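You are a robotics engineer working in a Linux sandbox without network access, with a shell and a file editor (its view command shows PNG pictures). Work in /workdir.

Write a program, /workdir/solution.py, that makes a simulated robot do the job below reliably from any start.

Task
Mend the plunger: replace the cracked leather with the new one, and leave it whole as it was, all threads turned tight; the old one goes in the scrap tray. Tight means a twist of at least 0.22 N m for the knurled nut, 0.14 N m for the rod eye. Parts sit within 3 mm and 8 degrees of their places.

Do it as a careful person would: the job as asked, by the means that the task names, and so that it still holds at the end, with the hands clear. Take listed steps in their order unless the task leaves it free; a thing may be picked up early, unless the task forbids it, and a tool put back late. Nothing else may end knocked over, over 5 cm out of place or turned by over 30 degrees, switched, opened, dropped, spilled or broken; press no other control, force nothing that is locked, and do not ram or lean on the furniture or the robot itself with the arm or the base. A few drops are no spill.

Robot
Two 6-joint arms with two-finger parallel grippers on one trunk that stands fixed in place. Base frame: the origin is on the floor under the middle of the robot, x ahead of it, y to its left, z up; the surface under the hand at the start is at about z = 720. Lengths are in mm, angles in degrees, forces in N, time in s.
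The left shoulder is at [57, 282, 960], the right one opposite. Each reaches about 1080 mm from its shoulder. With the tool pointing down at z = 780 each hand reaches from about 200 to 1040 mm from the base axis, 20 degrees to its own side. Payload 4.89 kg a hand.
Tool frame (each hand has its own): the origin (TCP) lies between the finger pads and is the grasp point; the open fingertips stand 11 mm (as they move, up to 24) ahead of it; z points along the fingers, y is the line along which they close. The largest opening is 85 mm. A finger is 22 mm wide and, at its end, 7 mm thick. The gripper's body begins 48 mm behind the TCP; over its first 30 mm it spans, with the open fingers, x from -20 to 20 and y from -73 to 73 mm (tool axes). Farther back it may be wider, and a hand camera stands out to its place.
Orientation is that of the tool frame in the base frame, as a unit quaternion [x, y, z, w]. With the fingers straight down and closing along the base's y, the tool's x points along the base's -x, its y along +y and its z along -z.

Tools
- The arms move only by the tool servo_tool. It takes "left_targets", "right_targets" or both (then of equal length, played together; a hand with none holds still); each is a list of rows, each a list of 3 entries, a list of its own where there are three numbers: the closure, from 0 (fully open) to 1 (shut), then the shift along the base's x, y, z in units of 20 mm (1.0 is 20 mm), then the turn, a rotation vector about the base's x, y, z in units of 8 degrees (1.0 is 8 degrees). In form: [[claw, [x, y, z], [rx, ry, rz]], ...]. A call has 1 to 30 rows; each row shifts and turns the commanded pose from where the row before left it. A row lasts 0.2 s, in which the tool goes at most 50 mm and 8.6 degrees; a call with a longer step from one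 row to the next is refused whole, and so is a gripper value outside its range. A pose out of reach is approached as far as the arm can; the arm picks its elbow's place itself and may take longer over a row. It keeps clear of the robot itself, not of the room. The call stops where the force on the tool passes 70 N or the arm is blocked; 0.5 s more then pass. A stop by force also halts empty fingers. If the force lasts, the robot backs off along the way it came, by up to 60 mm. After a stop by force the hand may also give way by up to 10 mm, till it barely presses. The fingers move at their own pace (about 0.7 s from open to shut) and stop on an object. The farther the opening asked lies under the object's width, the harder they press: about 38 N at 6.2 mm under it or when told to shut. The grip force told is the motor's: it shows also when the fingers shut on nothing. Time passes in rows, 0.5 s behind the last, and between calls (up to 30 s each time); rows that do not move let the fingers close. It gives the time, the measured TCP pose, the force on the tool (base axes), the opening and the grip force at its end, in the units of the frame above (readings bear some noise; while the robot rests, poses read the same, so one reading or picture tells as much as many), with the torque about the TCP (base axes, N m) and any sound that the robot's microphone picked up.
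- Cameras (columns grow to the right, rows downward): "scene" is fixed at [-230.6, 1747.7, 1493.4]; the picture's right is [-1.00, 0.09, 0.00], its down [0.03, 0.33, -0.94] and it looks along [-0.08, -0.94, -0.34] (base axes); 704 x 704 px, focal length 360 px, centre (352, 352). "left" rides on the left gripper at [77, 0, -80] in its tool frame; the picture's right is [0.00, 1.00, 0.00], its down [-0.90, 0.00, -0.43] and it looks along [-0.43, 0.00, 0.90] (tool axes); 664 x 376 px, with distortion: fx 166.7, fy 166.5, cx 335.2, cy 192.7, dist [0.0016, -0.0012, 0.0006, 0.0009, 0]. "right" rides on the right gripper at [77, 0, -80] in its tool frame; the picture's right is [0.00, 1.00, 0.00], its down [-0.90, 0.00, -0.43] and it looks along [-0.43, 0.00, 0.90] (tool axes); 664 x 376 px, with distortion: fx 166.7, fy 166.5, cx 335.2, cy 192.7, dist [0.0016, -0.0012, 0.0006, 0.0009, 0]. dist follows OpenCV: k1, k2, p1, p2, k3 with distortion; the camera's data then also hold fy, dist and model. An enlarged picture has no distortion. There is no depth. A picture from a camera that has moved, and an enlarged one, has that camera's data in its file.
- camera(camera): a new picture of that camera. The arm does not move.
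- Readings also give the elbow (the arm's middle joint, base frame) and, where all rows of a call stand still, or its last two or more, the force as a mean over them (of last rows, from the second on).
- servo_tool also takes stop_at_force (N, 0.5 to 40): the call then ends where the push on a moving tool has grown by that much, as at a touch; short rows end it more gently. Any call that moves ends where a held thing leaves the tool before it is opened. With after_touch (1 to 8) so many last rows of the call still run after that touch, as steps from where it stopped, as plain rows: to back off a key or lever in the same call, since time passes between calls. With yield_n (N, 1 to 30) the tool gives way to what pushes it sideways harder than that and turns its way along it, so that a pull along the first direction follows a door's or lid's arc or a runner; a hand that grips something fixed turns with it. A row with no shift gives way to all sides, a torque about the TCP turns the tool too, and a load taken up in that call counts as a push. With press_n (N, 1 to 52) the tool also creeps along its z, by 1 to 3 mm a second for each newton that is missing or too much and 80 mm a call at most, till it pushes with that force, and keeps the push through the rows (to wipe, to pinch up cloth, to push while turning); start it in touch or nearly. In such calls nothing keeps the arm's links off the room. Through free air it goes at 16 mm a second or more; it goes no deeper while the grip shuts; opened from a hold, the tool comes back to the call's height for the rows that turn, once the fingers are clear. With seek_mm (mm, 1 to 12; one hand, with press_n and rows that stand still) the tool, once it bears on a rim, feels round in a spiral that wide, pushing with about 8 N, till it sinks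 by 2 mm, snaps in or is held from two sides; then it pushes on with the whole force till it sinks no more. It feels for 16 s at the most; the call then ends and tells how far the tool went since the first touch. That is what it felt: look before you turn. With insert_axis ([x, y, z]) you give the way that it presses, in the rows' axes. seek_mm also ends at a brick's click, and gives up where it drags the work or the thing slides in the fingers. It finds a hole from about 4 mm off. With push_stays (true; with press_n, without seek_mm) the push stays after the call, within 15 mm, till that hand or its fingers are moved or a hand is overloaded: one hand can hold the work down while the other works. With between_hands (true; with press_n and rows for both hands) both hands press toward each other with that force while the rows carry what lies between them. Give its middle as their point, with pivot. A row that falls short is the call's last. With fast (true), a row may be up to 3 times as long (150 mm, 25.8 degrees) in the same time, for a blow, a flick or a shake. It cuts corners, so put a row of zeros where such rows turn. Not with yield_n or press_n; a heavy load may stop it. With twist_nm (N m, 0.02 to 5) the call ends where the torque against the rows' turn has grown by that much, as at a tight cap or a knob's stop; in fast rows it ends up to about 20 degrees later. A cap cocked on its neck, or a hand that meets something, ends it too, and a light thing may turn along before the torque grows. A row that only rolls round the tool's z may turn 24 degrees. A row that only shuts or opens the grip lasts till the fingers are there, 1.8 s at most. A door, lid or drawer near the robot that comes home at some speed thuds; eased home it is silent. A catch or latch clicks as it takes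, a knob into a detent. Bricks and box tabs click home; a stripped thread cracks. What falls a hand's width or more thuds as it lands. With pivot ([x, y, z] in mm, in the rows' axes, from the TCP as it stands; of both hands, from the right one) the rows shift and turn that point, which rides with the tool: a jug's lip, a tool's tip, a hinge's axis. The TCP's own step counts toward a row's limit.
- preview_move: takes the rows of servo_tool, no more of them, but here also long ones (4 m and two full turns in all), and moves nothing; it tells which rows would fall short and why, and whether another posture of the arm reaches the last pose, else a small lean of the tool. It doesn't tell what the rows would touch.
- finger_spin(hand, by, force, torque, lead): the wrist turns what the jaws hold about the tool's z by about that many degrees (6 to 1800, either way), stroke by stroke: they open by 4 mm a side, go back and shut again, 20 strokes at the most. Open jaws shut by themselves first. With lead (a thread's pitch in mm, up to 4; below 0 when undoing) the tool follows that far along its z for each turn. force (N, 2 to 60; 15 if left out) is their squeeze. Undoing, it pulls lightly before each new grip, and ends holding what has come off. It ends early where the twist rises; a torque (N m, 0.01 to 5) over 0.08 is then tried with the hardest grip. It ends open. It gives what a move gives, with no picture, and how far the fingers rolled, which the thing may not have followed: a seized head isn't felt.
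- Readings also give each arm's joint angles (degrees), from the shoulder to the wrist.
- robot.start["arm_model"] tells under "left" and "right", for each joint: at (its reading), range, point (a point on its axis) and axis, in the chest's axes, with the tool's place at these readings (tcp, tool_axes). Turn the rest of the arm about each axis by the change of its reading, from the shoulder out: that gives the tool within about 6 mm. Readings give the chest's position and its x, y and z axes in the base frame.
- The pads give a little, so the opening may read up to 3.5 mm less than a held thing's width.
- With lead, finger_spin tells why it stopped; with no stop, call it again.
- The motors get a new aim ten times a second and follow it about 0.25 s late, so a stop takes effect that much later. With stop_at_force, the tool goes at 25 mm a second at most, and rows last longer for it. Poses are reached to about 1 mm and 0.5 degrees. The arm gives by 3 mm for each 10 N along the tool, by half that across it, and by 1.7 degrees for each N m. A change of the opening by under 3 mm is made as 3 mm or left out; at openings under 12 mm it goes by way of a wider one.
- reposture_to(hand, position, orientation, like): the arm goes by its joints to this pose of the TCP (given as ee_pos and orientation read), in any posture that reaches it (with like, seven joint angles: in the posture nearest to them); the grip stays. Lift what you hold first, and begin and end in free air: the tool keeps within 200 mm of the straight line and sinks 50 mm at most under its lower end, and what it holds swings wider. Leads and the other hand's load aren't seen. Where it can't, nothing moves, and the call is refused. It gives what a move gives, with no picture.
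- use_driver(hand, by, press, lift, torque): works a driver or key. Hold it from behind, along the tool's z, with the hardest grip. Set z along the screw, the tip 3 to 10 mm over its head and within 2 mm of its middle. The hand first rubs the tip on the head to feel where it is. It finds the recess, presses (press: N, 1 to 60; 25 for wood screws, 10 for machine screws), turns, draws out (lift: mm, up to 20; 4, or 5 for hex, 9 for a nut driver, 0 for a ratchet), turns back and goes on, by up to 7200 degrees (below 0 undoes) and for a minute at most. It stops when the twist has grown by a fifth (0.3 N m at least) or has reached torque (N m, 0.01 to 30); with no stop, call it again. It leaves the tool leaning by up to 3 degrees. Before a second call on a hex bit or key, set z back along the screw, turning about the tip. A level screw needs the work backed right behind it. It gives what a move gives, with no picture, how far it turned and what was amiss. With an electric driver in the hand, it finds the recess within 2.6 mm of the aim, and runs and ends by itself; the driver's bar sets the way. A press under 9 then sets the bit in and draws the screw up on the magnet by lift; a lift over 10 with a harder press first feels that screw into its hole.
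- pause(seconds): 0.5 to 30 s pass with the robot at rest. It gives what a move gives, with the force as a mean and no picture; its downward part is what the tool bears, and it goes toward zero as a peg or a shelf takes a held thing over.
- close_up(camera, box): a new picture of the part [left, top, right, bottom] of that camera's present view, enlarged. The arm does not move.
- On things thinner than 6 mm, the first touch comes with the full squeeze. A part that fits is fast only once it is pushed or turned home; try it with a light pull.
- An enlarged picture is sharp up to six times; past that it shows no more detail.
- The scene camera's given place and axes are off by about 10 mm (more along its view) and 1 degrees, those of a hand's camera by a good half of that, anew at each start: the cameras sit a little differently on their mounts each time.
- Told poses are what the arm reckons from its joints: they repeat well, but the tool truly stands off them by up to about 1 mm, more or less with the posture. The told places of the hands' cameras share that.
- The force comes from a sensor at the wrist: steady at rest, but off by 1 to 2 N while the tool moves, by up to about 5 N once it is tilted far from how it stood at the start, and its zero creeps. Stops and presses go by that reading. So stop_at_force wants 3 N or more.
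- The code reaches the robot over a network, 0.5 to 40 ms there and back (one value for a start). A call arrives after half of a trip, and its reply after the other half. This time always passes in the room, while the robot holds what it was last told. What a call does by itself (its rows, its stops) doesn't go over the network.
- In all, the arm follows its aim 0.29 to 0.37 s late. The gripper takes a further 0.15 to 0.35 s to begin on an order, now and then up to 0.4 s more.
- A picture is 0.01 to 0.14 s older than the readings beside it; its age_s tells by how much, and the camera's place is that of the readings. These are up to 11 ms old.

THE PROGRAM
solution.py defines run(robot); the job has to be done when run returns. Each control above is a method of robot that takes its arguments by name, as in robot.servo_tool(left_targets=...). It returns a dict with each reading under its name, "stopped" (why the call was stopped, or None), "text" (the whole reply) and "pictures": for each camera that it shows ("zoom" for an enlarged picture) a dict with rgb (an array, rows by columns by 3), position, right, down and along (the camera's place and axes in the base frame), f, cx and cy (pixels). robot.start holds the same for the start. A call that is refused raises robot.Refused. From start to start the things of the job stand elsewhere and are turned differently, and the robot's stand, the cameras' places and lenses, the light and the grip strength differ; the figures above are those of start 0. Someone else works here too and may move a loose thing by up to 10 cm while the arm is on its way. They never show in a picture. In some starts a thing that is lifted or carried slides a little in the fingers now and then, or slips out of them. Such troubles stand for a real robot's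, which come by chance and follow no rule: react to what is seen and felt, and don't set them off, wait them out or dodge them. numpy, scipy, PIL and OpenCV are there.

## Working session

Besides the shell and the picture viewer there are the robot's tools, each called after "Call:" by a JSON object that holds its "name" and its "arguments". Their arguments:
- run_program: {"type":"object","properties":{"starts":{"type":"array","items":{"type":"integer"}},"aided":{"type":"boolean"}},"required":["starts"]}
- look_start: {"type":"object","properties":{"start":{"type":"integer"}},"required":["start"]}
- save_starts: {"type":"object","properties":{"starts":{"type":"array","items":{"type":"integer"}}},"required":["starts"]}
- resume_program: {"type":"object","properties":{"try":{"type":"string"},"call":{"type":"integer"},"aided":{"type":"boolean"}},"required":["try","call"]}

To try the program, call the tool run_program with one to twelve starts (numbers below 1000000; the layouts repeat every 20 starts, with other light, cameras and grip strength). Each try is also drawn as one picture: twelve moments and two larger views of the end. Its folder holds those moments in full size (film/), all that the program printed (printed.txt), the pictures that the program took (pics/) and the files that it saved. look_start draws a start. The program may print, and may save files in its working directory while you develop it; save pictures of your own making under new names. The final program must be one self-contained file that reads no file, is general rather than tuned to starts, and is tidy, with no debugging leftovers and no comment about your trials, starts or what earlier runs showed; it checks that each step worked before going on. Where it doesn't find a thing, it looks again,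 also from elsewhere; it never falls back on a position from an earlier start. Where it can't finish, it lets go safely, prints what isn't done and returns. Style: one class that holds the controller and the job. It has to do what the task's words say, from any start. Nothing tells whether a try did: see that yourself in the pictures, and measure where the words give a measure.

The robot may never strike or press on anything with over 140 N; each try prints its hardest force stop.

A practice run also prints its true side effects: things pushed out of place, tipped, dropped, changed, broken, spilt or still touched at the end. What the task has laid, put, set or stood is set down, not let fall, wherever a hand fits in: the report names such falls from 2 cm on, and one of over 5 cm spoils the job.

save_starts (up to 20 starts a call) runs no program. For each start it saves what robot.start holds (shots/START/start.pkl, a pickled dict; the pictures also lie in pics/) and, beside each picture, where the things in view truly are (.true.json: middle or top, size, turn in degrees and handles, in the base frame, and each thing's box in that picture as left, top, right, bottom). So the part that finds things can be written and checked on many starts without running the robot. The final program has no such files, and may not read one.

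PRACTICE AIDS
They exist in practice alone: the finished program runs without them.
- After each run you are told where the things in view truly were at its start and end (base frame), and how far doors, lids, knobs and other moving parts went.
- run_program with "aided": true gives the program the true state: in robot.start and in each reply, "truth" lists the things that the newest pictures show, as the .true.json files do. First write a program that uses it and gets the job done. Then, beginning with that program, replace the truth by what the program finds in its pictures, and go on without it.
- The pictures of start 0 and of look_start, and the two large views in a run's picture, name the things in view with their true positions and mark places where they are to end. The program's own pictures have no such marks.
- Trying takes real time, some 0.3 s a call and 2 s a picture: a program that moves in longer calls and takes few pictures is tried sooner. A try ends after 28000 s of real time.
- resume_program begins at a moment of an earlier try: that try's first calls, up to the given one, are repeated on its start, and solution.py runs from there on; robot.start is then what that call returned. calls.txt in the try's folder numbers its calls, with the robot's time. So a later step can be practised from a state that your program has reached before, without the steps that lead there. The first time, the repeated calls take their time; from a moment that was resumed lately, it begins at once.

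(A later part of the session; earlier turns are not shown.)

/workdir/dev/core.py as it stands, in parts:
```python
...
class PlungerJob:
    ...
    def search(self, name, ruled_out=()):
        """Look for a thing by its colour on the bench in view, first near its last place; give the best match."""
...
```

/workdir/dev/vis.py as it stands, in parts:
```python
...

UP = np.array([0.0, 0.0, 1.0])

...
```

```bash
cd /workdir && n=$(grep -n 'PLAN rod eye rod' runs/020_start158/log.txt | head -1 | cut -d: -f1); sed -n "$n,\$p" runs/020_start158/log.txt | sed 's/ -> \[\([^,]*\), \([^,]*\),/ -> [/; s/\[0.0, 0.0, /[/' | cut -c1-215 | awk 'NR<26 || NR>48'
```

```text
 663.6 PLAN rod eye rod ('right', [0.05, -0.28, 0.0, 0.0]) cpu 0.1
 667.0     travel>glide r 3 [-56.6, 0.2, -121.3, 0.1, 22.8, -0.1] -> [ 816.8, -0.3, -0.3] F [0.5, 0.6, -0.2] M [-0.09, 0.07, -0.01] op 26.4 0.1 
 667.0   guess rod eye #72 n 1 score [0.78] colour 0.73 err [-0.4, 0.5, 0.5] slant 0.0/0 OK cpu 0.1
 668.0     take>glide r 1 [0.5, 1.2, -8.8, 0.2, 0.3, 0.1] -> [ 807.7, -0.3, 0.1] F [0.7, 0.3, -0.7] M [-0.05, 0.08, -0.02] op 26.4 0.1 
 668.9     glide>glide r 1 [0.6, -0.3, 0.3, 0.2, -0.1, 0.1] -> [ 807.6, -0.2, 0.1] F [0.3, 0.8, -0.9] M [-0.11, 0.03, -0.02] op 26.4 0.0 
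 671.7     take>sink r 11 [-40.6, 0.0, 0.0, 0.0] -> [ 767.5, -0.2, 0.1] F [1.0, 0.3, -0.1] M [-0.05, 0.13, -0.01] op 26.4 0.0 
 673.2     grip>open_to r 1 [0.0, 0.0, 0.0, 0.0] -> [ 767.6, -0.2, 0.1] F [-0.1, 0.0, 0.2] M [0.02, -0.02, 0.01] op 12.1 30.0 
 674.4 TRUTH MOVED rod eye [560.0, 31.0, 746.0] -> [ 758.0] tilt 0
 674.4     lift>rise r 3 [12.0, 0.0, 0.0, 0.0] -> [ 779.6, -0.2, 0.1] F [-0.6, -0.1, -2.5] M [0.02, -0.08, -0.01] op 12.1 29.2 H err [-0.8, 0.5, -0.5] slant 0.0/0 yaw 180.0 
 676.1     travel>glide r 4 [90.0, -0.3, 0.0, -0.0] -> [ 869.5, -0.3, -0.0] F [-0.4, -0.3, -1.7] M [0.06, -0.05, -0.01] op 12.1 30.1 H err [-1.0, 0.5, 0.4] slant 0.6/0 yaw 180.0 
 679.2     travel>glide r 12 [139.8, -0.2, 77.2, 0.2, 0.1, 88.3] -> [ 946.3, 88.1, 0.2] F [-0.4, 0.2, -2.0] M [-0.03, -0.05, 0.0] op 12.1 30.3 H err [0.4, -0.4, 0.2] slant 0.4/0 yaw -92.0 
 679.2   guess plunger stand #73 n 1 score [0.71] colour 0.81 err [-0.7, -0.4, 0.0] slant 0.0/0 OK cpu 0.1
 680.2     put>glide r 1 [-1.1, 0.2, -3.6, 0.1, 0.1, -0.1] -> [ 942.5, 88.1, 0.2] F [-0.7, 0.2, -1.6] M [-0.03, -0.07, 0.0] op 12.1 29.9 H err [0.0, -0.6, -0.6] slant 0.1/0 yaw -92.0 
 682.8     lower>sink r 17 [-35.9, 0.0, 0.0, 0.0] -> [ 920.7, 88.1, 0.2] F [0.0, -1.1, -1.0] M [0.12, 0.0, 0.01] op 12.1 29.8 H err [-0.4, 0.3, -0.4] slant 0.2/0 yaw -92.0 stopped in row 10 (right hand): the force o
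 683.6     screw_down>start_thread r 1 [-2.5, 0.0, 0.0, 0.0] -> [ 918.9, 88.1, 0.1] F [0.9, -0.2, 1.4] M [-0.01, -0.18, 0.0] op 12.1 29.7 H err [-0.3, 0.4, -0.2] slant 0.1/1 yaw -92.0 
 686.7     start_thread>roll r 12 [-0.4, 0.0, 0.0, -90.0] -> [ 918.4, -2.2, -0.3] F [4.4, 0.8, 0.6] M [0.0, -0.08, 0.03] op 12.1 29.4 H err [-0.7, 0.6, 0.3] slant 0.5/0 yaw 178.0 
 687.5     screw_down>start_thread r 1 [2.5, 0.0, 0.0, 0.0] -> [ 918.5, -2.2, -0.3] F [5.0, 1.2, -3.3] M [0.02, -0.14, 0.02] op 12.1 29.9 H err [-0.7, 0.6, 0.4] slant 0.5/0 yaw 178.0 
 689.0     start_thread>comes_free r 4 [4.0, 0.0, 0.0, 0.0] -> [ 918.5, -2.2, -0.3] F [5.5, 1.9, -10.5] M [0.04, -0.27, 0.01] op 12.1 29.6 H err [-0.8, 0.6, 0.4] slant 0.5/0 yaw 178.0 
 689.9     start_thread>comes_free r 1 [-4.0, 0.0, 0.0, 0.0] -> [ 918.5, -2.2, -0.3] F [4.4, 1.1, -2.8] M [0.03, -0.2, 0.01] op 12.1 30.3 H err [-0.7, 0.6, 0.4] slant 0.5/0 yaw 178.0 
 692.2     regrip>open_to r 1 [0.0, 0.0, 0.0, 0.0] -> [ 918.5, -2.3, -0.3] F [-0.7, -0.1, -0.2] M [0.02, -0.09, -0.01] op 41.7 0.0 
 694.4     regrip>roll r 8 [0.0, 0.0, 0.0, 180.1] -> [ 920.8, 178.4, -0.2] F [-0.5, -0.1, -0.5] M [0.01, -0.06, -0.01] op 41.7 0.1 
 695.3     regrip>glide r 1 [-0.0, -0.6, -1.7, 0.3, -0.2, -0.6] -> [ 918.5, 177.8, 0.2] F [-0.5, -0.1, -0.3] M [0.01, -0.05, -0.01] op 41.7 0.0 
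 696.7     grip>open_to r 1 [0.0, 0.0, 0.0, 0.0] -> [ 919.0, 177.5, 0.3] F [0.8, 2.5, 0.1] M [0.09, 0.02, 0.04] op 12.1 29.7 
 700.2     screw_down>roll r 14 [-1.3, 0.0, 0.0, -320.2] -> [ 917.4, -142.8, 0.3] F [-0.4, 0.5, 0.3] M [-0.02, -0.02, 0.04] op 12.1 29.7 H err [-0.5, 0.0, -0.5] slant 0.3/0 yaw -143.0 
 701.5     regrip>open_to r 1 [0.0, 0.0, 0.0, 0.0] -> [ 917.3, -142.8, 0.3] F [0.2, -0.3, 0.2] M [0.04, 0.01, 0.02] op 41.7 0.2 
 754.5     screw_down>roll r 11 [-1.0, 0.0, 0.0, -241.1] -> [ 910.9, -48.2, -0.0] F [3.2, 0.6, 0.4] M [0.04, -0.07, 0.02] op 12.1 29.6 H err [0.3, -0.0, -0.2] slant 0.2/0 yaw -48.0 
 758.3     screw_down>roll r 26 [-0.3, 0.0, 0.0, -75.0] -> [ 910.7, -89.0, 0.0] F [1.2, 0.4, 0.1] M [0.0, 0.08, -0.12] op 12.1 30.1 H err [-0.1, -0.1, -0.4] slant 0.2/0 yaw -89.0 stopped in row 15 (right hand): the 
 759.5     tighten>roll r 3 [0.0, 0.0, 0.0, -3.0] -> [ 910.7, -91.1, 0.0] F [0.2, -0.7, -0.2] M [0.1, 0.0, 0.14] op 12.1 29.3 H err [-0.1, -0.1, -0.4] slant 0.2/0 yaw -91.0 
 760.8     tighten>roll r 3 [0.0, 0.0, 0.0, -3.0] -> [ 910.7, -94.0, -0.2] F [0.3, 0.1, 0.9] M [-0.02, 0.05, 0.14] op 12.1 29.9 H err [-0.1, -0.2, -0.4] slant 0.3/0 yaw -94.0 
 762.0     tighten>roll r 3 [0.0, 0.0, 0.0, -3.0] -> [ 910.7, -97.1, -0.2] F [0.8, -0.1, 0.8] M [0.0, 0.09, 0.19] op 12.1 29.5 H err [-0.1, -0.2, -0.4] slant 0.3/0 yaw -97.0 
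 763.3     tighten>roll r 3 [0.0, 0.0, 0.0, -1.5] -> [ 910.7, -98.8, -0.2] F [0.3, -0.7, 0.6] M [0.08, 0.04, 0.2] op 12.1 29.7 H err [-0.1, -0.2, -0.4] slant 0.3/0 yaw -99.0 
 764.6     tighten>roll r 3 [0.0, 0.0, 0.0, -1.5] -> [ 910.7, -100.0, 0.0] F [0.6, -0.8, 0.7] M [0.11, 0.08, 0.22] op 12.1 28.9 H err [-0.2, -0.1, -0.4] slant 0.2/0 yaw -100.0 
 765.8     tighten>roll r 3 [0.0, 0.0, 0.0, -1.5] -> [ 910.6, -101.6, 0.0] F [0.5, -0.6, 0.8] M [0.06, 0.06, 0.23] op 12.1 29.4 H err [-0.2, -0.1, -0.5] slant 0.2/0 yaw -101.0 
 767.1     tighten>roll r 3 [0.0, 0.0, 0.0, -1.5] -> [ 910.6, -103.1, 0.0] F [0.7, -0.8, 0.1] M [0.09, 0.1, 0.23] op 12.1 29.9 H err [-0.2, -0.1, -0.5] slant 0.2/0 yaw -103.0 
 768.3     tighten>roll r 3 [0.0, 0.0, 0.0, -1.5] -> [ 910.6, -104.7, 0.0] F [-0.1, -1.0, 0.5] M [0.11, -0.01, 0.24] op 12.1 29.7 H err [-0.3, -0.2, -0.5] slant 0.2/0 yaw -105.0 
 769.6     tighten>roll r 3 [0.0, 0.0, 0.0, -1.5] -> [ 910.6, -105.8, 0.0] F [-0.1, -0.7, 0.2] M [0.08, -0.04, 0.25] op 12.1 30.2 H err [-0.3, -0.2, -0.5] slant 0.2/0 yaw -106.0 
 770.8     tighten>roll r 3 [0.0, 0.0, 0.0, -1.5] -> [ 910.6, -107.4, 0.0] F [0.7, -0.2, 0.2] M [0.02, 0.08, 0.24] op 12.1 29.8 H err [-0.3, -0.2, -0.5] slant 0.2/0 yaw -107.0 
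 772.1     tighten>roll r 3 [0.0, 0.0, 0.0, -1.5] -> [ 910.6, -108.7, 0.0] F [-0.1, -1.0, 0.4] M [0.12, -0.03, 0.43] op 12.1 30.4 H err [-0.3, -0.1, 0.5] slant 0.2/0 yaw -108.0 
 773.4     release>open_to r 1 [0.0, 0.0, 0.0, 0.0] -> [ 910.6, -109.5, -0.1] F [0.1, -0.4, 0.5] M [0.07, -0.01, 0.0] op 25.7 0.0 
 776.0     release>rise r 10 [47.4, 0.0, 0.0, 0.0] -> [ 958.1, -109.5, -0.1] F [-0.4, -0.2, -0.2] M [0.04, -0.06, -0.01] op 25.7 0.1 
 776.0 RELEASED rod eye err [-0.3, -0.1, 0.5] slant 0.2/0
 779.5     travel>glide r 14 [-84.3, -0.3, -20.5, -16.0, -11.2, 109.5] -> [ 936.6, 0.1, -23.2] F [0.1, -0.7, -0.1] M [0.16, -0.02, 0.04] op 85.2 0.0 
 779.5   guess plunger stand #74 n 1 score [0.68] colour 0.96 err [-1.0, -0.6, 0.0] slant 0.0/0 OK cpu 0.1
 779.5   guess rod eye #75 n 12 score [0.82, 0.81, 0.81] colour 0.82 err [-0.8, -0.1, 0.6] slant 0.0/0 OK cpu 0.5
 779.5   guess cracked leather #76 n 1 score [0.75] colour 0.53 err [1.2, -0.2, 0.0] slant 0.0/0 OK cpu 0.1
 783.2     travel>glide r 11 [-185.5, -359.9, 213.4, 0.2, 23.2, -0.1] -> [ 1149.8, -0.1, -0.1] F [0.4, -0.4, -0.1] M [0.06, 0.06, -0.01] op 85.2 0.1 
 783.2 END
```

```bash
cd /workdir && cat > dev/t17.py <<'E'
"""Twist readings of each tightening."""
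import glob,re,sys
for f in sorted(glob.glob('runs/%s*/log.txt'%sys.argv[1])):
    seq=[]; 
    for l in open(f):
        if 'tighten>roll' in l:
            M=eval(re.search(r'M (\[[^]]*\])',l)[1]); y=re.search(r'yaw (\S+)',l)
            seq.append((M[2], y and y[1]))
        elif seq and ('RELEASED' in l):
            print(f[5:-8], l.split()[2:4], ' '.join('%.2f'%m for m,_ in seq[-26:]), '| yaw', seq[0][1], seq[-1][1]); seq=[]
        elif seq and 'screw_down' in l: seq.append((9,seq[-1][1]))
E
python3 dev/t17.py 020
```

```text
020_start140 ['knurled', 'nut'] 0.13 0.11 0.23 0.27 0.23 0.26 0.23 0.22 0.22 0.14 -0.01 0.02 0.39 0.43 0.56 | yaw 68.0 60.0
020_start140 ['rod', 'eye'] 0.15 0.17 0.19 0.19 0.20 0.22 0.23 0.24 0.24 0.26 0.24 0.62 | yaw -76.0 -91.0
020_start147 ['knurled', 'nut'] 0.25 0.22 0.32 0.35 0.37 0.46 0.30 0.44 0.64 | yaw 68.0 60.0
020_start147 ['rod', 'eye'] 0.13 0.18 0.21 0.21 0.21 0.22 0.22 0.22 0.24 0.51 | yaw -78.0 -92.0
020_start150 ['knurled', 'nut'] 0.12 -0.07 0.16 0.23 0.31 0.39 0.45 0.52 0.37 0.50 0.52 0.50 0.44 0.44 0.42 0.40 0.33 0.32 0.25 0.24 0.18 0.16 0.17 0.11 0.11 0.02 | yaw 59.0 49.0
020_start150 ['rod', 'eye'] 0.13 0.17 0.16 0.19 0.19 0.23 0.24 0.23 0.24 0.23 0.21 0.78 | yaw -75.0 -91.0
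020_start155 ['knurled', 'nut'] 0.15 0.22 0.20 0.05 -0.10 0.19 0.30 0.40 0.44 0.49 0.44 0.53 | yaw 59.0 51.0
020_start155 ['rod', 'eye'] 0.17 0.18 0.22 0.23 0.23 0.23 0.25 0.26 0.27 0.29 0.27 0.55 | yaw -74.0 -89.0
020_start156 ['knurled', 'nut'] 0.23 0.26 0.27 0.19 0.48 0.45 0.50 0.47 0.40 0.40 0.31 0.30 0.27 0.29 0.25 0.18 0.18 0.13 0.13 0.09 0.00 -0.06 0.03 0.17 0.32 0.43 | yaw 73.0 64.0
020_start156 ['rod', 'eye'] 0.18 0.19 0.19 0.19 0.23 0.23 0.25 0.24 0.26 0.23 0.24 0.54 | yaw -78.0 -93.0
020_start157 ['knurled', 'nut'] 0.13 0.08 0.06 0.24 0.34 0.38 0.43 0.48 0.30 0.35 0.47 0.52 0.43 0.41 0.36 0.32 0.32 0.31 0.30 0.23 0.23 0.17 0.17 0.13 0.07 -0.01 | yaw 70.0 60.0
020_start157 ['rod', 'eye'] 0.15 0.18 0.20 0.20 0.24 0.24 0.24 0.24 0.23 0.24 0.67 | yaw -79.0 -92.0
020_start158 ['knurled', 'nut'] 0.07 0.07 0.15 0.24 0.29 0.38 0.45 0.38 0.35 0.26 0.24 0.22 0.28 0.22 0.14 0.18 0.12 0.09 0.07 -0.02 -0.01 0.19 0.36 0.49 0.46 0.49 | yaw 88.0 73.0
020_start158 ['rod', 'eye'] 0.14 0.14 0.19 0.20 0.22 0.23 0.23 0.24 0.25 0.24 0.43 | yaw -91.0 -108.0
020_start159 ['knurled', 'nut'] 0.24 0.26 0.45 0.41 0.42 0.37 0.54 | yaw 50.0 44.0
020_start159 ['rod', 'eye'] 0.17 0.20 0.20 0.21 0.23 0.22 0.27 0.27 0.24 0.24 0.28 0.69 | yaw -77.0 -92.0
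```

```bash
cd /workdir && wc -l dev/p*.py && cat dev/p3_job.py
```

```text
  281 dev/p1_geometry.py
  219 dev/p2_vision.py
  848 dev/p3_job.py
 1348 total

# ---------------------------------------------------------------- the job

BENCH_HEIGHT, BOARD_HEIGHT = 720.0, 10.0
ABOVE_LEATHER = (FOLLOWER, NUT, DISC, WEIGHT, EYE)
THREAD_TURNS = 6
BENCH, ROD = "bench", "rod"
REST = {"left": np.array([430.0, 330, 1150, 0, 0]), "right": np.array([430.0, -330, 1150, 0, 0])}
SPACE_RANGES = np.arange(272, 1092, 4), np.arange(-728, 732, 4), BENCH_HEIGHT + np.arange(-8, 292, 4)
TILTS = (0, 17, -17, 35, -35, 48, -44, 58, 68)
JAW_PLAY = 14
BLOCKED = 50.0
FAIR_FIT, SOUND_FIT, GOOD_FIT = 0.45, 0.55, 0.62


class PlungerJob:
    """The controller of both arms, which work in turn, and the steps of the job."""

    def __init__(self, robot):
        self.robot, self.state = robot, robot.start
        self.arms = [make_arm(side, robot.start) for side in ("right", "left")]
        self.bench = BENCH_HEIGHT
        self.things, self.tight = {}, set()
        self.hold = self.board = self.ring_heading = None
        self.zero = np.zeros(6)
        self.taken = np.zeros((0, 3))
        self.space = grid(*(steps[2::5] for steps in SPACE_RANGES))
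        self.empty = np.zeros(self.space.shape[:3], bool)
        for arm in self.arms:
            self.arm = arm
            self.note_empty(self.masked(make_view(robot.start["pictures"][arm.side], arm.mount)))

    # ------------------------------------------------------------ readings and moves

    def read(self, name):
        return np.array(self.state[f"{self.arm.side}_{name}"], float)

    def tool_axes(self):
        return Rotation.from_quat(self.read("orientation")).as_matrix()

    def pose(self):
        axes = self.tool_axes()
        rough = bearing_of(self.arm, self.read("joint angles"))
        bearing = rough + off_multiple(heading(axes[:, 1]) - 90 - rough, 360)
        return np.r_[self.read("ee_pos"), bearing, np.degrees(np.arctan2(axes[2, 0], -axes[2, 2]))]

    def load(self):
        """Force and torque on the tool, less what was read before the last grip."""
        return np.r_[self.read("ft_force"), self.read("moment")] - self.zero

    def room(self, way):
        """How far the wrist can still roll: anticlockwise from above if way is 1, clockwise if -1."""
        roll = self.read("joint angles")[-1] * np.sign(self.arm.axes[5, 2])
        return np.abs(self.arm.range[5]).min() - 7 - way * roll

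    def gripping(self, width):
        """Whether the fingers press on something of about this width."""
        return self.read("finger_force") > 2 and -7.5 < self.read("opening") - width < 5

    def send(self, steps, **options):
        """Play steps of (shift, turn) and tell whether they were stopped. A held part is kept track of."""
        rows = [[self.arm.claw, (step[:3] / 20).tolist(), (step[3:] / 8).tolist()] for step in np.array(steps, float)]
        for first in range(0, len(rows), 30):
            self.state = self.robot.servo_tool(**{self.arm.side + "_targets": rows[first:first + 30]}, **options)
            if self.hold:
                hold, thing = self.hold, self.things[self.hold.name]
                thing.place, thing.axes = self.read("ee_pos") + self.tool_axes() @ hold.place, self.tool_axes() @ hold.axes
                if not self.gripping(hold.width):
                    self.hold = None
                    raise InterruptedError(f"the {hold.name} slipped out of the fingers")
            if self.state["stopped"]:
                return True
        return False

    def glide(self, goal, exact=False, retreat=True):
        """Go straight to a pose through free air, and back again if the way is barred."""
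        start = self.pose()
        change = goal - start
        count = int(max(np.linalg.norm(change[:3]) / (28 if self.hold else 45), np.linalg.norm(change[3:]) / 8)) + 1
        path = np.linspace(start, goal, count + 1)
        axes = np.concatenate([[self.tool_axes()], frames(path[1:])])
        turns = Rotation.from_matrix(axes[1:] @ axes[:-1].transpose(0, 2, 1)).as_rotvec(degrees=True)
        stopped = self.send(np.c_[np.diff(path[:, :3], axis=0), turns])
        miss = np.abs(self.pose() - goal).max()
        if stopped or miss > 6:
            self.arm.troubles.append(goal)
            if retreat:
                self.glide(start, retreat=False)
            raise InterruptedError(f"the {self.arm.side} hand did not get where it was sent")
        if exact and miss > 0.6:
            self.glide(goal)

    def travel(self, goal):
        """Go to a pose straight, or else by the least detour, upward and into easy reach, that is clear."""
        start, ways = self.pose(), []
        narrow, wide = sorted([self.read("opening"), self.hold.width if self.hold else 85 * (1 - self.arm.claw)])
        hub = REST[self.arm.side][:2] * [1, 0.4]
        for up, inward in sorted(product(range(0, 391, 30), (0, 100, 200)), key=lambda way: way[0] + 2.5 * way[1]):
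            corners = np.array([start, start, goal, goal])
            corners[1:3, 2] = np.maximum(corners[1:3, 2], min(start[2], goal[2]) + up)
            corners[1:3, :2] += inward * unit(hub - corners[1:3, :2])
            legs = zip(corners, corners[1:])
            path = np.vstack([np.linspace(p, q, int(np.abs(q - p).max() / 12) + 1) for p, q in legs])
            costs = self.crowding(self.arm, path, narrow, wide, carried=self.hold, margin=2)
            away = np.minimum(np.abs(path - start).max(1), np.abs(path - goal).max(1))
            ways.append((np.max(costs[away > 20], initial=0), up + 2.5 * inward, corners))
            if ways[-1][0] < 0.2:
                break
        crowded, _, corners = min(ways, key=lambda way: way[0] + 0.002 * way[1])
        if crowded >= BLOCKED:
            self.arm.troubles.append(goal)
            raise InterruptedError(f"the {self.arm.side} hand has no free way")
        for corner in corners[1:]:
            if np.abs(corner - self.pose()).max() > 2:
                self.glide(corner)

    def sink(self, depth, beyond=0.0, tight_at=np.inf, force=3.5):
        """Go down by feel, slowly at the end and where it is tight; tell whether something was touched."""
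        marks, end = [0.0], max(depth, 0) + beyond
        while marks[-1] < end:
            marks.append(marks[-1] + (1.5 if depth - marks[-1] < 9 else 2 if abs(tight_at - marks[-1]) < 9 else 5))
        steps = np.diff(np.minimum(marks, end))
        return self.send([[0, 0, -step, 0, 0, 0] for step in steps], stop_at_force=force)

    def rise(self, height):
        """Go up by feel."""
        count = int(height / 5) + 1
        if height > 1 and self.send([[0, 0, height / count, 0, 0, 0]] * count, stop_at_force=12):
            raise InterruptedError("something holds the hand down")

    def roll(self, degrees, lead=0.0, pace=23.5, still=0, **options):
        """Turn about the vertical, rising by lead for each turn anticlockwise; tell whether it was stopped."""
        count = int(abs(degrees) / pace) + 1
        step = np.array([0, 0, lead / 360, 0, 0, 1]) * degrees / count
        return self.send([step] * count + [np.zeros(6)] * still, **options)

    def open_to(self, opening):
        self.hold, self.arm.claw = None, float(np.clip(1 - opening / 85, 0, 1))
        self.send([np.zeros(6)])

    def grip(self, thing, width):
        """Shut the fingers on a thing that lies between them; on a soft one less hard, as it squashes."""
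        self.zero += self.load()
        self.open_to(width - thing.kind.squeeze)
        if not self.gripping(width):
            self.open_to(width + JAW_PLAY)
            raise InterruptedError(f"the fingers missed the {thing.name}")
        self.hold = self.in_tool(thing, self.read("ee_pos"), self.tool_axes(), width)
        self.hold.place[1] -= middle(self.hold)[1]

    @staticmethod
    def in_tool(thing, tcp, axes, width):
        """A thing as a hand in this pose holds it."""
        hold = body(thing.name, (thing.place - tcp) @ axes, axes.T @ thing.axes)
        hold.width = width
        return hold

    def use(self, arm):
        """Make this the working arm, with the other at rest and the plunger measured by its camera."""
        if arm is not self.arm:
            self.travel(REST[self.arm.side])
            self.arm = arm
            if arm.rod is not None:
                self.adopt(arm.rod)
        if arm.rod is None:
            self.calibrate()

    # ------------------------------------------------------------ room to move

    def obstacles(self, arm, skip):
        """Points on known things, on whatever else stands on the bench, and on the resting arm."""
        solid = np.logical_and.accumulate(~self.empty, axis=2)
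        front_edge = int(np.median(self.empty[:, :, 0].argmax(0)))
        solid[:front_edge + 3] = False
        for thing in self.things.values():
            solid[apart(self.space[:, :, 0], thing.place) < thing.kind.size + 25] = False
        inner = np.all([np.roll(solid, step, axis) for step in (-1, 1) for axis in range(3)], axis=0)
        points = [self.space[solid & ~inner & (self.space[..., 2] > self.bench + 10)], self.taken]
        points += [surface(thing) for thing in self.others(skip)]
        if self.board is not None:
            top = self.board + grid(*[np.arange(-70, 71, 7)] * 2, [0]).reshape(-1, 3)
            top = top[apart(top, self.board) < 72]
            points.append(top[apart(top, self.things[skip].place) > 42] if skip else top)
        other = self.arms[arm is self.arms[0]]
        rest = REST[other.side]
        spine = np.vstack([postures(other, rest[None])[1][0], rest[:3] + np.outer([30, 80], UP)])
        points.append((spine[:, None] + 65 * unit(grid(*[(-1, 0, 1)] * 3).reshape(-1, 3))).reshape(-1, 3))
        return np.vstack(points)

    def crowding(self, arm, poses, narrow, wide, skip=None, carried=None, margin=1):
        """For each pose: 0 with room all round, more near things or past trouble, BLOCKED or more if it is barred."""
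        tree = cKDTree(self.obstacles(arm, carried.name if carried else skip))
        spare, links = postures(arm, poses)
        boxes, costs = hand_boxes(narrow, wide), np.full(len(poses), np.inf)
        wanted = margin * np.array([room for _, _, room in boxes] + [25, 12])
        off_trunk = (poses[:, 0] > 310) & np.all((apart(links, np.zeros(2)) > 270) | (links[..., 2] > 1100), axis=1)
        for k in np.flatnonzero((spare > 4) & off_trunk):
            tcp, axes = poses[k, :3], frames(poses[k])
            near = np.vstack([tree.data[tree.query_ball_point(tcp - 50 * axes[:, 2], 150)] - tcp, [[0, 0, 999]]]) @ axes
            folded = np.c_[near[:, 0], np.abs(near[:, 1]), near[:, 2]]
            gaps = [min(box_gaps(folded, low, high), (box_corners(low, high) @ axes[2]).min() + tcp[2] - self.bench)
                    for low, high, _ in boxes]
            gaps += [tree.query(links[k], distance_upper_bound=100)[0].min() - 50, np.inf]
            if carried:
                skin = carried.kind.skin
                gaps[-1] = box_gaps((near - carried.place) @ carried.axes, skin.min(0), skin.max(0))
            costs[k] = (np.maximum(1 - np.array(gaps) / wanted, 0) ** 2).sum() + BLOCKED * (min(gaps) < 0.3)
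        for pose in arm.troubles:
            costs += 1.5 * np.all(np.abs(poses - pose) < (40, 40, 80, 20, 8), axis=1)
        return costs + 0.3 * np.maximum(1 - spare / 20, 0) ** 2

    def free_spot(self, name):
        """A place on the bench near the stand, with room round it."""
        stand = self.things[STAND].place
        spots = stand + grid(np.arange(-280, 41, 20), np.arange(-280, 281, 20), [0]).reshape(-1, 3)
        points = self.obstacles(self.arm, name)
        room = cKDTree(points[points[:, 2] < self.bench + 200, :2]).query(spots[:, :2])[0]
        return spots[np.argmin(apart(spots, stand) + 0.4 * spots[:, 0] + 8 * np.maximum(85 - room, 0))]

    # ------------------------------------------------------------ seeing

    def masked(self, view):
        """Mark the fingers and what they hold in a view."""
        tcp, axes, opening = self.read("ee_pos"), self.tool_axes(), float(self.read("opening"))
        for (low, high, _), ahead in zip(hand_boxes(opening, opening), (2, 4, 18)):
            corners = box_corners(np.subtract(low, 2), np.add(high, (2, 2, ahead)))
            for side in (-1, 1):
                hide(view, corners * [1, side, 1] @ axes.T + tcp)
        if self.hold:
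            hide(view, surface(self.things[self.hold.name]))
        return view

    def note_empty(self, view):
        """Take the bench's tone from a view. Where wood shows, the space before it is empty."""
        self.arm.wood = wood_tone(view, self.space[:, :, 0])
        pixels = project(view, self.space.reshape(-1, self.space.shape[2], 3))
        wood = (sample(bare_wood(view, self.arm.wood), pixels) > 0) & shown(view, pixels)
        self.empty |= wood.reshape(self.empty.shape) & seen_from_above(view, self.space)

    def overview(self):
        side = self.arm.side
        view = self.masked(make_view(self.robot.camera(camera=side)["pictures"][side], self.arm.mount))
        self.note_empty(view)
        return view

    def close_up(self, group, margin):
        """An enlarged picture of some bodies, or None if they are not in view."""
        arm, axes = self.arm, self.tool_axes()
        camera = SimpleNamespace(told_eye=self.read("ee_pos") + axes @ arm.camera_place, told_axes=axes @ arm.camera_axes,
                                 lens=arm.lens, mount=arm.mount)
        pixels = project(camera, np.vstack([surface(thing) for thing in group]))
        size, centre = np.array(arm.shape[::-1]), np.median(pixels, axis=0)
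        if np.any(centre < 5) or np.any(centre > size - 5):
            return None
        margin *= pixels_per_mm(camera, middle(group[0]))
        box = np.clip([pixels.min(0) - margin, pixels.max(0) + margin], 0, size)
        reply = self.robot.close_up(camera=arm.side, box=[int(edge) for edge in box.ravel()])
        return make_view(reply["pictures"]["zoom"], arm.mount)

    def look_at(self, target, elevation, distance, bearing):
        """Aim the camera at a point from about this bearing; tell whether it could be brought there."""
        poses = grid([0], [0], [0], bearing + np.arange(-180, 181, 20), [elevation - 65]).reshape(-1, 5)
        poses[:, :3] = target - frames(poses) @ (self.arm.camera_place + distance * self.arm.camera_axes[:, 2])
        costs = self.crowding(self.arm, poses, 85, 85) + 0.01 * np.abs(poses[:, 3] - bearing)
        if costs.min() >= BLOCKED:
            return False
        self.arm.claw = 0.0
        try:
            self.travel(poses[costs.argmin()])
        except InterruptedError:
            return False
        return True

    def around_rod(self, thing, within=6.0):
        stand = self.things.get(STAND)
        return (stand is not None and thing.kind.seat > 0 and apart(thing.place, stand.place) < within
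                and thing.place[2] > stand.place[2] + 45)
< truncated lines 283-539 >
... // 90 if part.sided else last_lean == 90
            yield to_come, heading(side * axis) + np.array([-360, 0, 360]), tilt, tilt + side * (last_lean - lean)
        for tilt, skew in product(TILTS[:5], (30, 60, 90, 120, 150)):
            yield 1.3 + 0.3 * (skew != 90), heading(axis) + skew + np.arange(-540, 541, 180), tilt, tilt

    def plan(self, name, goal):
        """The best arm and grip with which to take a part to its goal, or None."""
        thing, spot, best = self.things[name], self.destination(name, goal), SimpleNamespace(cost=BLOCKED)
        unscrewing = bool(thing.kind.pitch and self.around_rod(thing))
        grips = sorted(self.grips(thing, unscrewing or thing.kind.pitch and goal == ROD), key=lambda grip: grip[0])
        for (to_come, bearings, tilt, end), arm in product(grips, self.arms):
            cost = 3 * to_come + 0.004 * max(abs(tilt), abs(end)) + 0.6 * (arm is not self.arm)
            if cost > best.cost or not min(TILTS) <= end <= max(TILTS) or to_come and goal == ROD:
                continue
            bearings = bearings[np.abs(bearings) < 250]
            poses, widths = map(np.array, zip(*(self.grasp(thing, bearing, tilt) for bearing in bearings)))
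            costs = cost + self.descent(arm, poses, self.hover_height(thing) + 20, widths.max(), name)
            costs += 0.0006 * np.abs(bearings - self.pose()[3] * (arm is self.arm)) + 0.001 * bearings * unscrewing
            k = costs.argmin()
            if costs[k] < best.cost and 8 < widths[k] < 70:
                hold = self.in_tool(thing, poses[k, :3], frames(poses[k]), widths[k])
                cost = costs[k] + self.best_release(arm, hold, end, goal, spot, bearings[k])[0]
                if cost < best.cost:
                    best = SimpleNamespace(cost=cost, arm=arm, bearing=bearings[k], tilt=tilt, end=end)
        return best if best.cost < BLOCKED else None

    # ------------------------------------------------------------ threads

    def comes_free(self):
        """Pull lightly at the held part; tell whether it follows."""
        self.send([[0, 0, 4, 0, 0, 0]] + [np.zeros(6)] * 3)
        free = self.load()[2] > -3.5
        if not free:
            self.send([[0, 0, -4, 0, 0, 0]])
        return free

    def regrip(self, way, turns, slack):
        """Let go of a part that is this many turns up its thread, roll back and grip it again.

        The jaws may meet the eye's ring up to slack degrees askew and turn it on; that is given.
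        """
        thing, width = self.things[self.hold.name], self.hold.width
        part, back, gained = thing.kind, self.room(-way), 0.0
        if part.period:
            whole = (back + slack) // part.period * part.period
            back, gained = min(back, whole), max(whole - back, 0)
        goal = self.pose()[3] - way * back
        thing.place = self.things[STAND].place + UP * (part.seat + part.pitch * np.clip(turns, 0, THREAD_TURNS))
        thing.axes = turn(UP, goal + 90 if part.period else 0)
        self.open_to(max(width + JAW_PLAY, 42))
        self.roll(goal - self.pose()[3])
        self.glide(self.grasp(thing, goal, 0)[0] + [0, 0, 1.5 * (way < 0), 0, 0])
        self.grip(thing, width)
        return gained

    def unscrew(self):
        """Turn the held part up its thread till it comes free."""
        thing = self.things[self.hold.name]
        turns = (thing.place[2] - self.bench - thing.kind.seat) / thing.kind.pitch
        self.tight.discard(thing.name)
        for _ in range(2 * THREAD_TURNS):
            stroke = self.room(1)
            if self.roll(stroke, thing.kind.pitch, twist_nm=1.2):
                raise InterruptedError(f"the {thing.name} will not turn")
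            turns += stroke / 360
            if turns > THREAD_TURNS - 0.5 and self.comes_free():
                return
            turns += self.regrip(1, turns, 25) / 360
        raise InterruptedError(f"the {thing.name} does not come off its thread")

    def start_thread(self):
        """Press the held part on its thread and turn till a pull shows that it has caught; give the turn."""
        for _ in range(3):
            thing, stroke = self.things[self.hold.name], min(90, self.room(-1))
            self.send([[0, 0, -2.5, 0, 0, 0]])
            pivot = (thing.place - self.read("ee_pos")).tolist()
            cocked = self.roll(-stroke, thing.kind.pitch, pace=8, pivot=pivot, twist_nm=0.25)
            self.send([[0, 0, 2.5, 0, 0, 0]])
            if not cocked and not self.comes_free():
                return stroke
            if cocked or self.room(-1) < 30:
                break
            self.sink(4, 6)
        raise InterruptedError(f"the {self.hold.name} does not catch on its thread")

    def screw_down(self):
        """Run the held part down its thread and turn it tight."""
        name, part = self.hold.name, self.hold.kind
        left = 360 * THREAD_TURNS - self.start_thread()
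        left -= self.regrip(-1, left / 360, 25)
        while left > -540:
            if self.room(-1) < 20:
                left -= self.regrip(-1, left / 360, 25 if left > 90 else 0)
            before = self.pose()[3]
            if left > 60:
                snug = self.roll(-min(self.room(-1), left - 45), part.pitch, twist_nm=0.2)
            else:
                snug = self.roll(-min(self.room(-1), 75), part.pitch, pace=3, twist_nm=0.1)
            tight = snug and self.tighten()
            left -= before - self.pose()[3]
            if tight and left > 270:
                raise InterruptedError(f"the {name} jams before it is home")
            if tight:
                return self.tight.add(name)
        raise InterruptedError(f"the {name} does not get tight")

    def tighten(self):
        """Turn on in small steps, reading the twist at rest; tell whether the thread is well past tight.

        It ends at the thread's stop, or 30 degrees after it got tight, as the fingers may slide at the stop.
        """
        needed, twists, past_tight = self.hold.kind.twist, [0.0, 0.0], 0
        while self.room(-1) > 2 and len(twists) < 50:
            self.roll(-3 if twists[-1] < needed and not past_tight else -1.5, still=2)
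            twists.append(self.load()[5])
            steady = np.median(twists[-3:])
            past_tight += past_tight > 0 or steady > 1.3 * needed
            if past_tight > 20 or twists[-1] > 2.4 * needed and steady > needed:
                return True
            if not past_tight and len(twists) > 6 and max(twists[-4:]) < 0.4 * needed:
                break
        return False

    # ------------------------------------------------------------ taking and putting

    def hover_height(self, thing):
        """The height of the TCP from which the hand comes down on a thing."""
        return max(surface(thing)[:, 2].max(), self.clear_height(thing.place) - 10) + 45

    def take(self, name, plan):
        """Grip a part, free it from its thread and lift it clear."""
        self.use(plan.arm)
        thing = self.things[name]
        pose, width = self.grasp(thing, plan.bearing, plan.tilt)
        level = self.hover_height(thing)
        self.arm.claw = float(1 - (width + JAW_PLAY) / 85)
        self.travel(np.r_[pose[:2], level, pose[3:]])
        was = middle(thing)
        if self.around_rod(thing):
            self.check_stand()
        else:
            thing = self.best_guess(self.resting(name, was, [thing.axes]), 10, [thing.view])
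        if thing is None or apart(middle(thing), was) > 15:
            raise InterruptedError(f"the {name} is not where it was seen")
        self.adopt(thing)
        pose, width = self.grasp(thing, plan.bearing, plan.tilt)
        self.glide(np.r_[pose[:2], level - 8, pose[3:]], exact=True)
        if self.sink(self.pose()[2] - pose[2]):
            raise InterruptedError(f"the fingers met something beside the {name}")
        self.grip(thing, width)
        if self.around_rod(thing) and thing.kind.pitch:
            self.unscrew()
        self.lift()

    def lift(self):
        """Raise the held part off the rod, or off what it rests on."""
        thing = self.things[self.hold.name]
        self.rise(self.clear_height(thing.place) - lowest(thing) if self.around_rod(thing) else 12)

    def put(self, goal, tilt):
        """Carry the held part to its goal, lower it till it rests, screw it down if need be and let go."""
        name = self.hold.name
        spot = self.destination(name, goal)
        crowded, pose = self.best_release(self.arm, self.hold, tilt, goal, spot, self.pose()[3])
        if crowded >= BLOCKED:
            raise InterruptedError(f"there is no room to set the {name} down")
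        above = np.array([0, 0, self.clear_height(spot) + 15 - spot[2], 0, 0])
        self.travel(pose + above)
        if goal == ROD:
            self.check_stand()
        elif goal == TRAY:
            self.check_tray()
        spot = spot if goal == BENCH else self.destination(name, goal)
        pose = self.releases(self.hold, tilt, spot, [pose[3]])[0]
        if apart(pose, self.pose()) > 15:
            self.travel(pose + above)
        self.glide(pose + above - [0, 0, 4, 0, 0], exact=True)
        self.lower(spot, goal == ROD)
        if goal == ROD and KINDS[name].pitch:
            self.screw_down()
        self.release()

    def lower(self, spot, on_rod):
        """Lower the held part till it rests at a spot's height."""
        thing = self.things[self.hold.name]
        tip = self.bench + KINDS[STAND].height - 3 if on_rod else np.inf
        for _ in range(6):
            if not self.sink(lowest(thing) - spot[2], 12, tight_at=lowest(thing) - tip):
                continue
            if lowest(thing) < spot[2] + 12:
                return
            if not on_rod:
                self.taken = np.vstack([self.taken, spot])
                break
            if not self.ease_past(2 if lowest(thing) > tip - 3 else 1):
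                self.arm.rod = None
                break
        raise InterruptedError(f"the {thing.name} does not go down to its place")

    def ease_past(self, rings):
        """Where the held part catches on the rod, push a little harder, then all round; tell whether it got by."""
        caught = self.pose()
        shifts = [1.5 * ring * turn(UP, bearing)[:, 0] for ring in range(1, rings + 1)
                  for bearing in np.arange(0, 360, 60 / ring)]
        for shift in [np.zeros(3), *shifts]:
            self.send([np.r_[caught[:3] + shift + 2.5 * UP - self.pose()[:3], 0, 0, 0]])
            self.sink(0, 11, force=8)
            if self.pose()[2] < caught[2] - 4:
                return True
        return False

    def release(self):
        """Open the fingers and draw the hand up clear."""
        thing = self.things[self.hold.name]
        self.open_to(self.hold.width + JAW_PLAY)
        self.rise(self.hover_height(thing) - self.pose()[2])

    def let_go(self):
        """After trouble: set down what is still held, and bring the open hand up clear."""
        if not self.hold:
            self.open_to(max(self.read("opening"), 42))
            return self.rise(self.clear_height(self.pose()) + 45 - self.pose()[2])
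        thing = self.things[self.hold.name]
        if thing.kind.pitch and self.around_rod(thing) and not self.comes_free():
            return self.release()
        try:
            self.lift()
            self.put(BENCH, self.pose()[4])
        finally:
            if self.hold:
                self.sink(lowest(thing) - self.bench, 10)
                self.release()

    def is_at(self, thing, goal):
        if goal == ROD:
            seated = self.around_rod(thing) and thing.place[2] < self.bench + thing.kind.seat + 1
            return seated and (thing.name in self.tight or not thing.kind.pitch)
        if goal == TRAY:
            return self.lies_on(TRAY, middle(thing)) and lowest(thing) < self.bench + 10
        return slant(thing.axes) < 12 and apart(thing.place, self.things[STAND].place) > 100

    def persist(self, step, *arguments):
        """Repeat a step till it tells that its aim is reached."""
        for arm in self.arms:
            arm.troubles = []
        for _ in range(10):
            try:
                if step(*arguments):
                    return
            except (InterruptedError, self.robot.Refused) as trouble:
                print(f"Trying again: {trouble}.")
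                self.arm.troubles.append(self.pose())
                try:
                    self.let_go()
                except (InterruptedError, self.robot.Refused) as trouble:
                    print(f"Then {trouble}.")
        raise RuntimeError("it has been tried too often")

    def bring(self, name, goal):
        """Look where a part is; tell whether that is its goal, and if not, move it there or toward it."""
        self.use(self.arm)
        self.find(name)
        thing = self.things[name]
        if self.is_at(thing, goal):
            return True
        if name == EYE and self.ring_heading is None:
            self.ring_heading = heading(thing.axes[:, 0])
        if goal == TRAY:
            self.find(TRAY)
        for _ in chain([None], self.viewpoints(name)):
            self.overview()
            for aim in (goal, BENCH) if slant(thing.axes) < 12 or goal == TRAY else (BENCH,):
                plan = self.plan(name, aim)
                if plan:
                    self.take(name, plan)
                    self.put(aim, plan.end)
                    return False
        raise RuntimeError(f"no hand can get at the {name}")

    # ------------------------------------------------------------ the whole

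    def survey(self):
        """Rest one arm, and find the plunger, the tray and the new leather."""
        self.arm = self.arms[1]
        self.travel(REST[self.arm.side])
        self.find(STAND)
        stand = self.things[STAND]
        for name in (OLD, *ABOVE_LEATHER):
            self.things[name] = body(name, stand.place + UP * KINDS[name].seat, stand.axes)
        self.calibrate()
        self.look_at(stand.place, 68, 440, 0)
        self.find(TRAY)
        self.find(NEW)
        return True

    def mend(self):
        steps = [(name, BENCH) for name in reversed(ABOVE_LEATHER)] + [(OLD, TRAY)]
        steps += [(name, ROD) for name in (NEW, *ABOVE_LEATHER)] + [(OLD, TRAY)]
        try:
            self.persist(self.survey)
            while steps:
                self.persist(self.bring, *steps[0])
                steps.pop(0)
            print("The plunger is mended, and the old leather lies in the scrap tray.")
        except RuntimeError as reason:
            print(f"Giving up: {reason}. Not done:", "; ".join(f"{name} to the {goal}" for name, goal in steps))
        try:
            self.travel(REST[self.arm.side])
        except (InterruptedError, self.robot.Refused) as trouble:
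            print(f"The hand stays where it is: {trouble}.")


def run(robot):
    PlungerJob(robot).mend()
```

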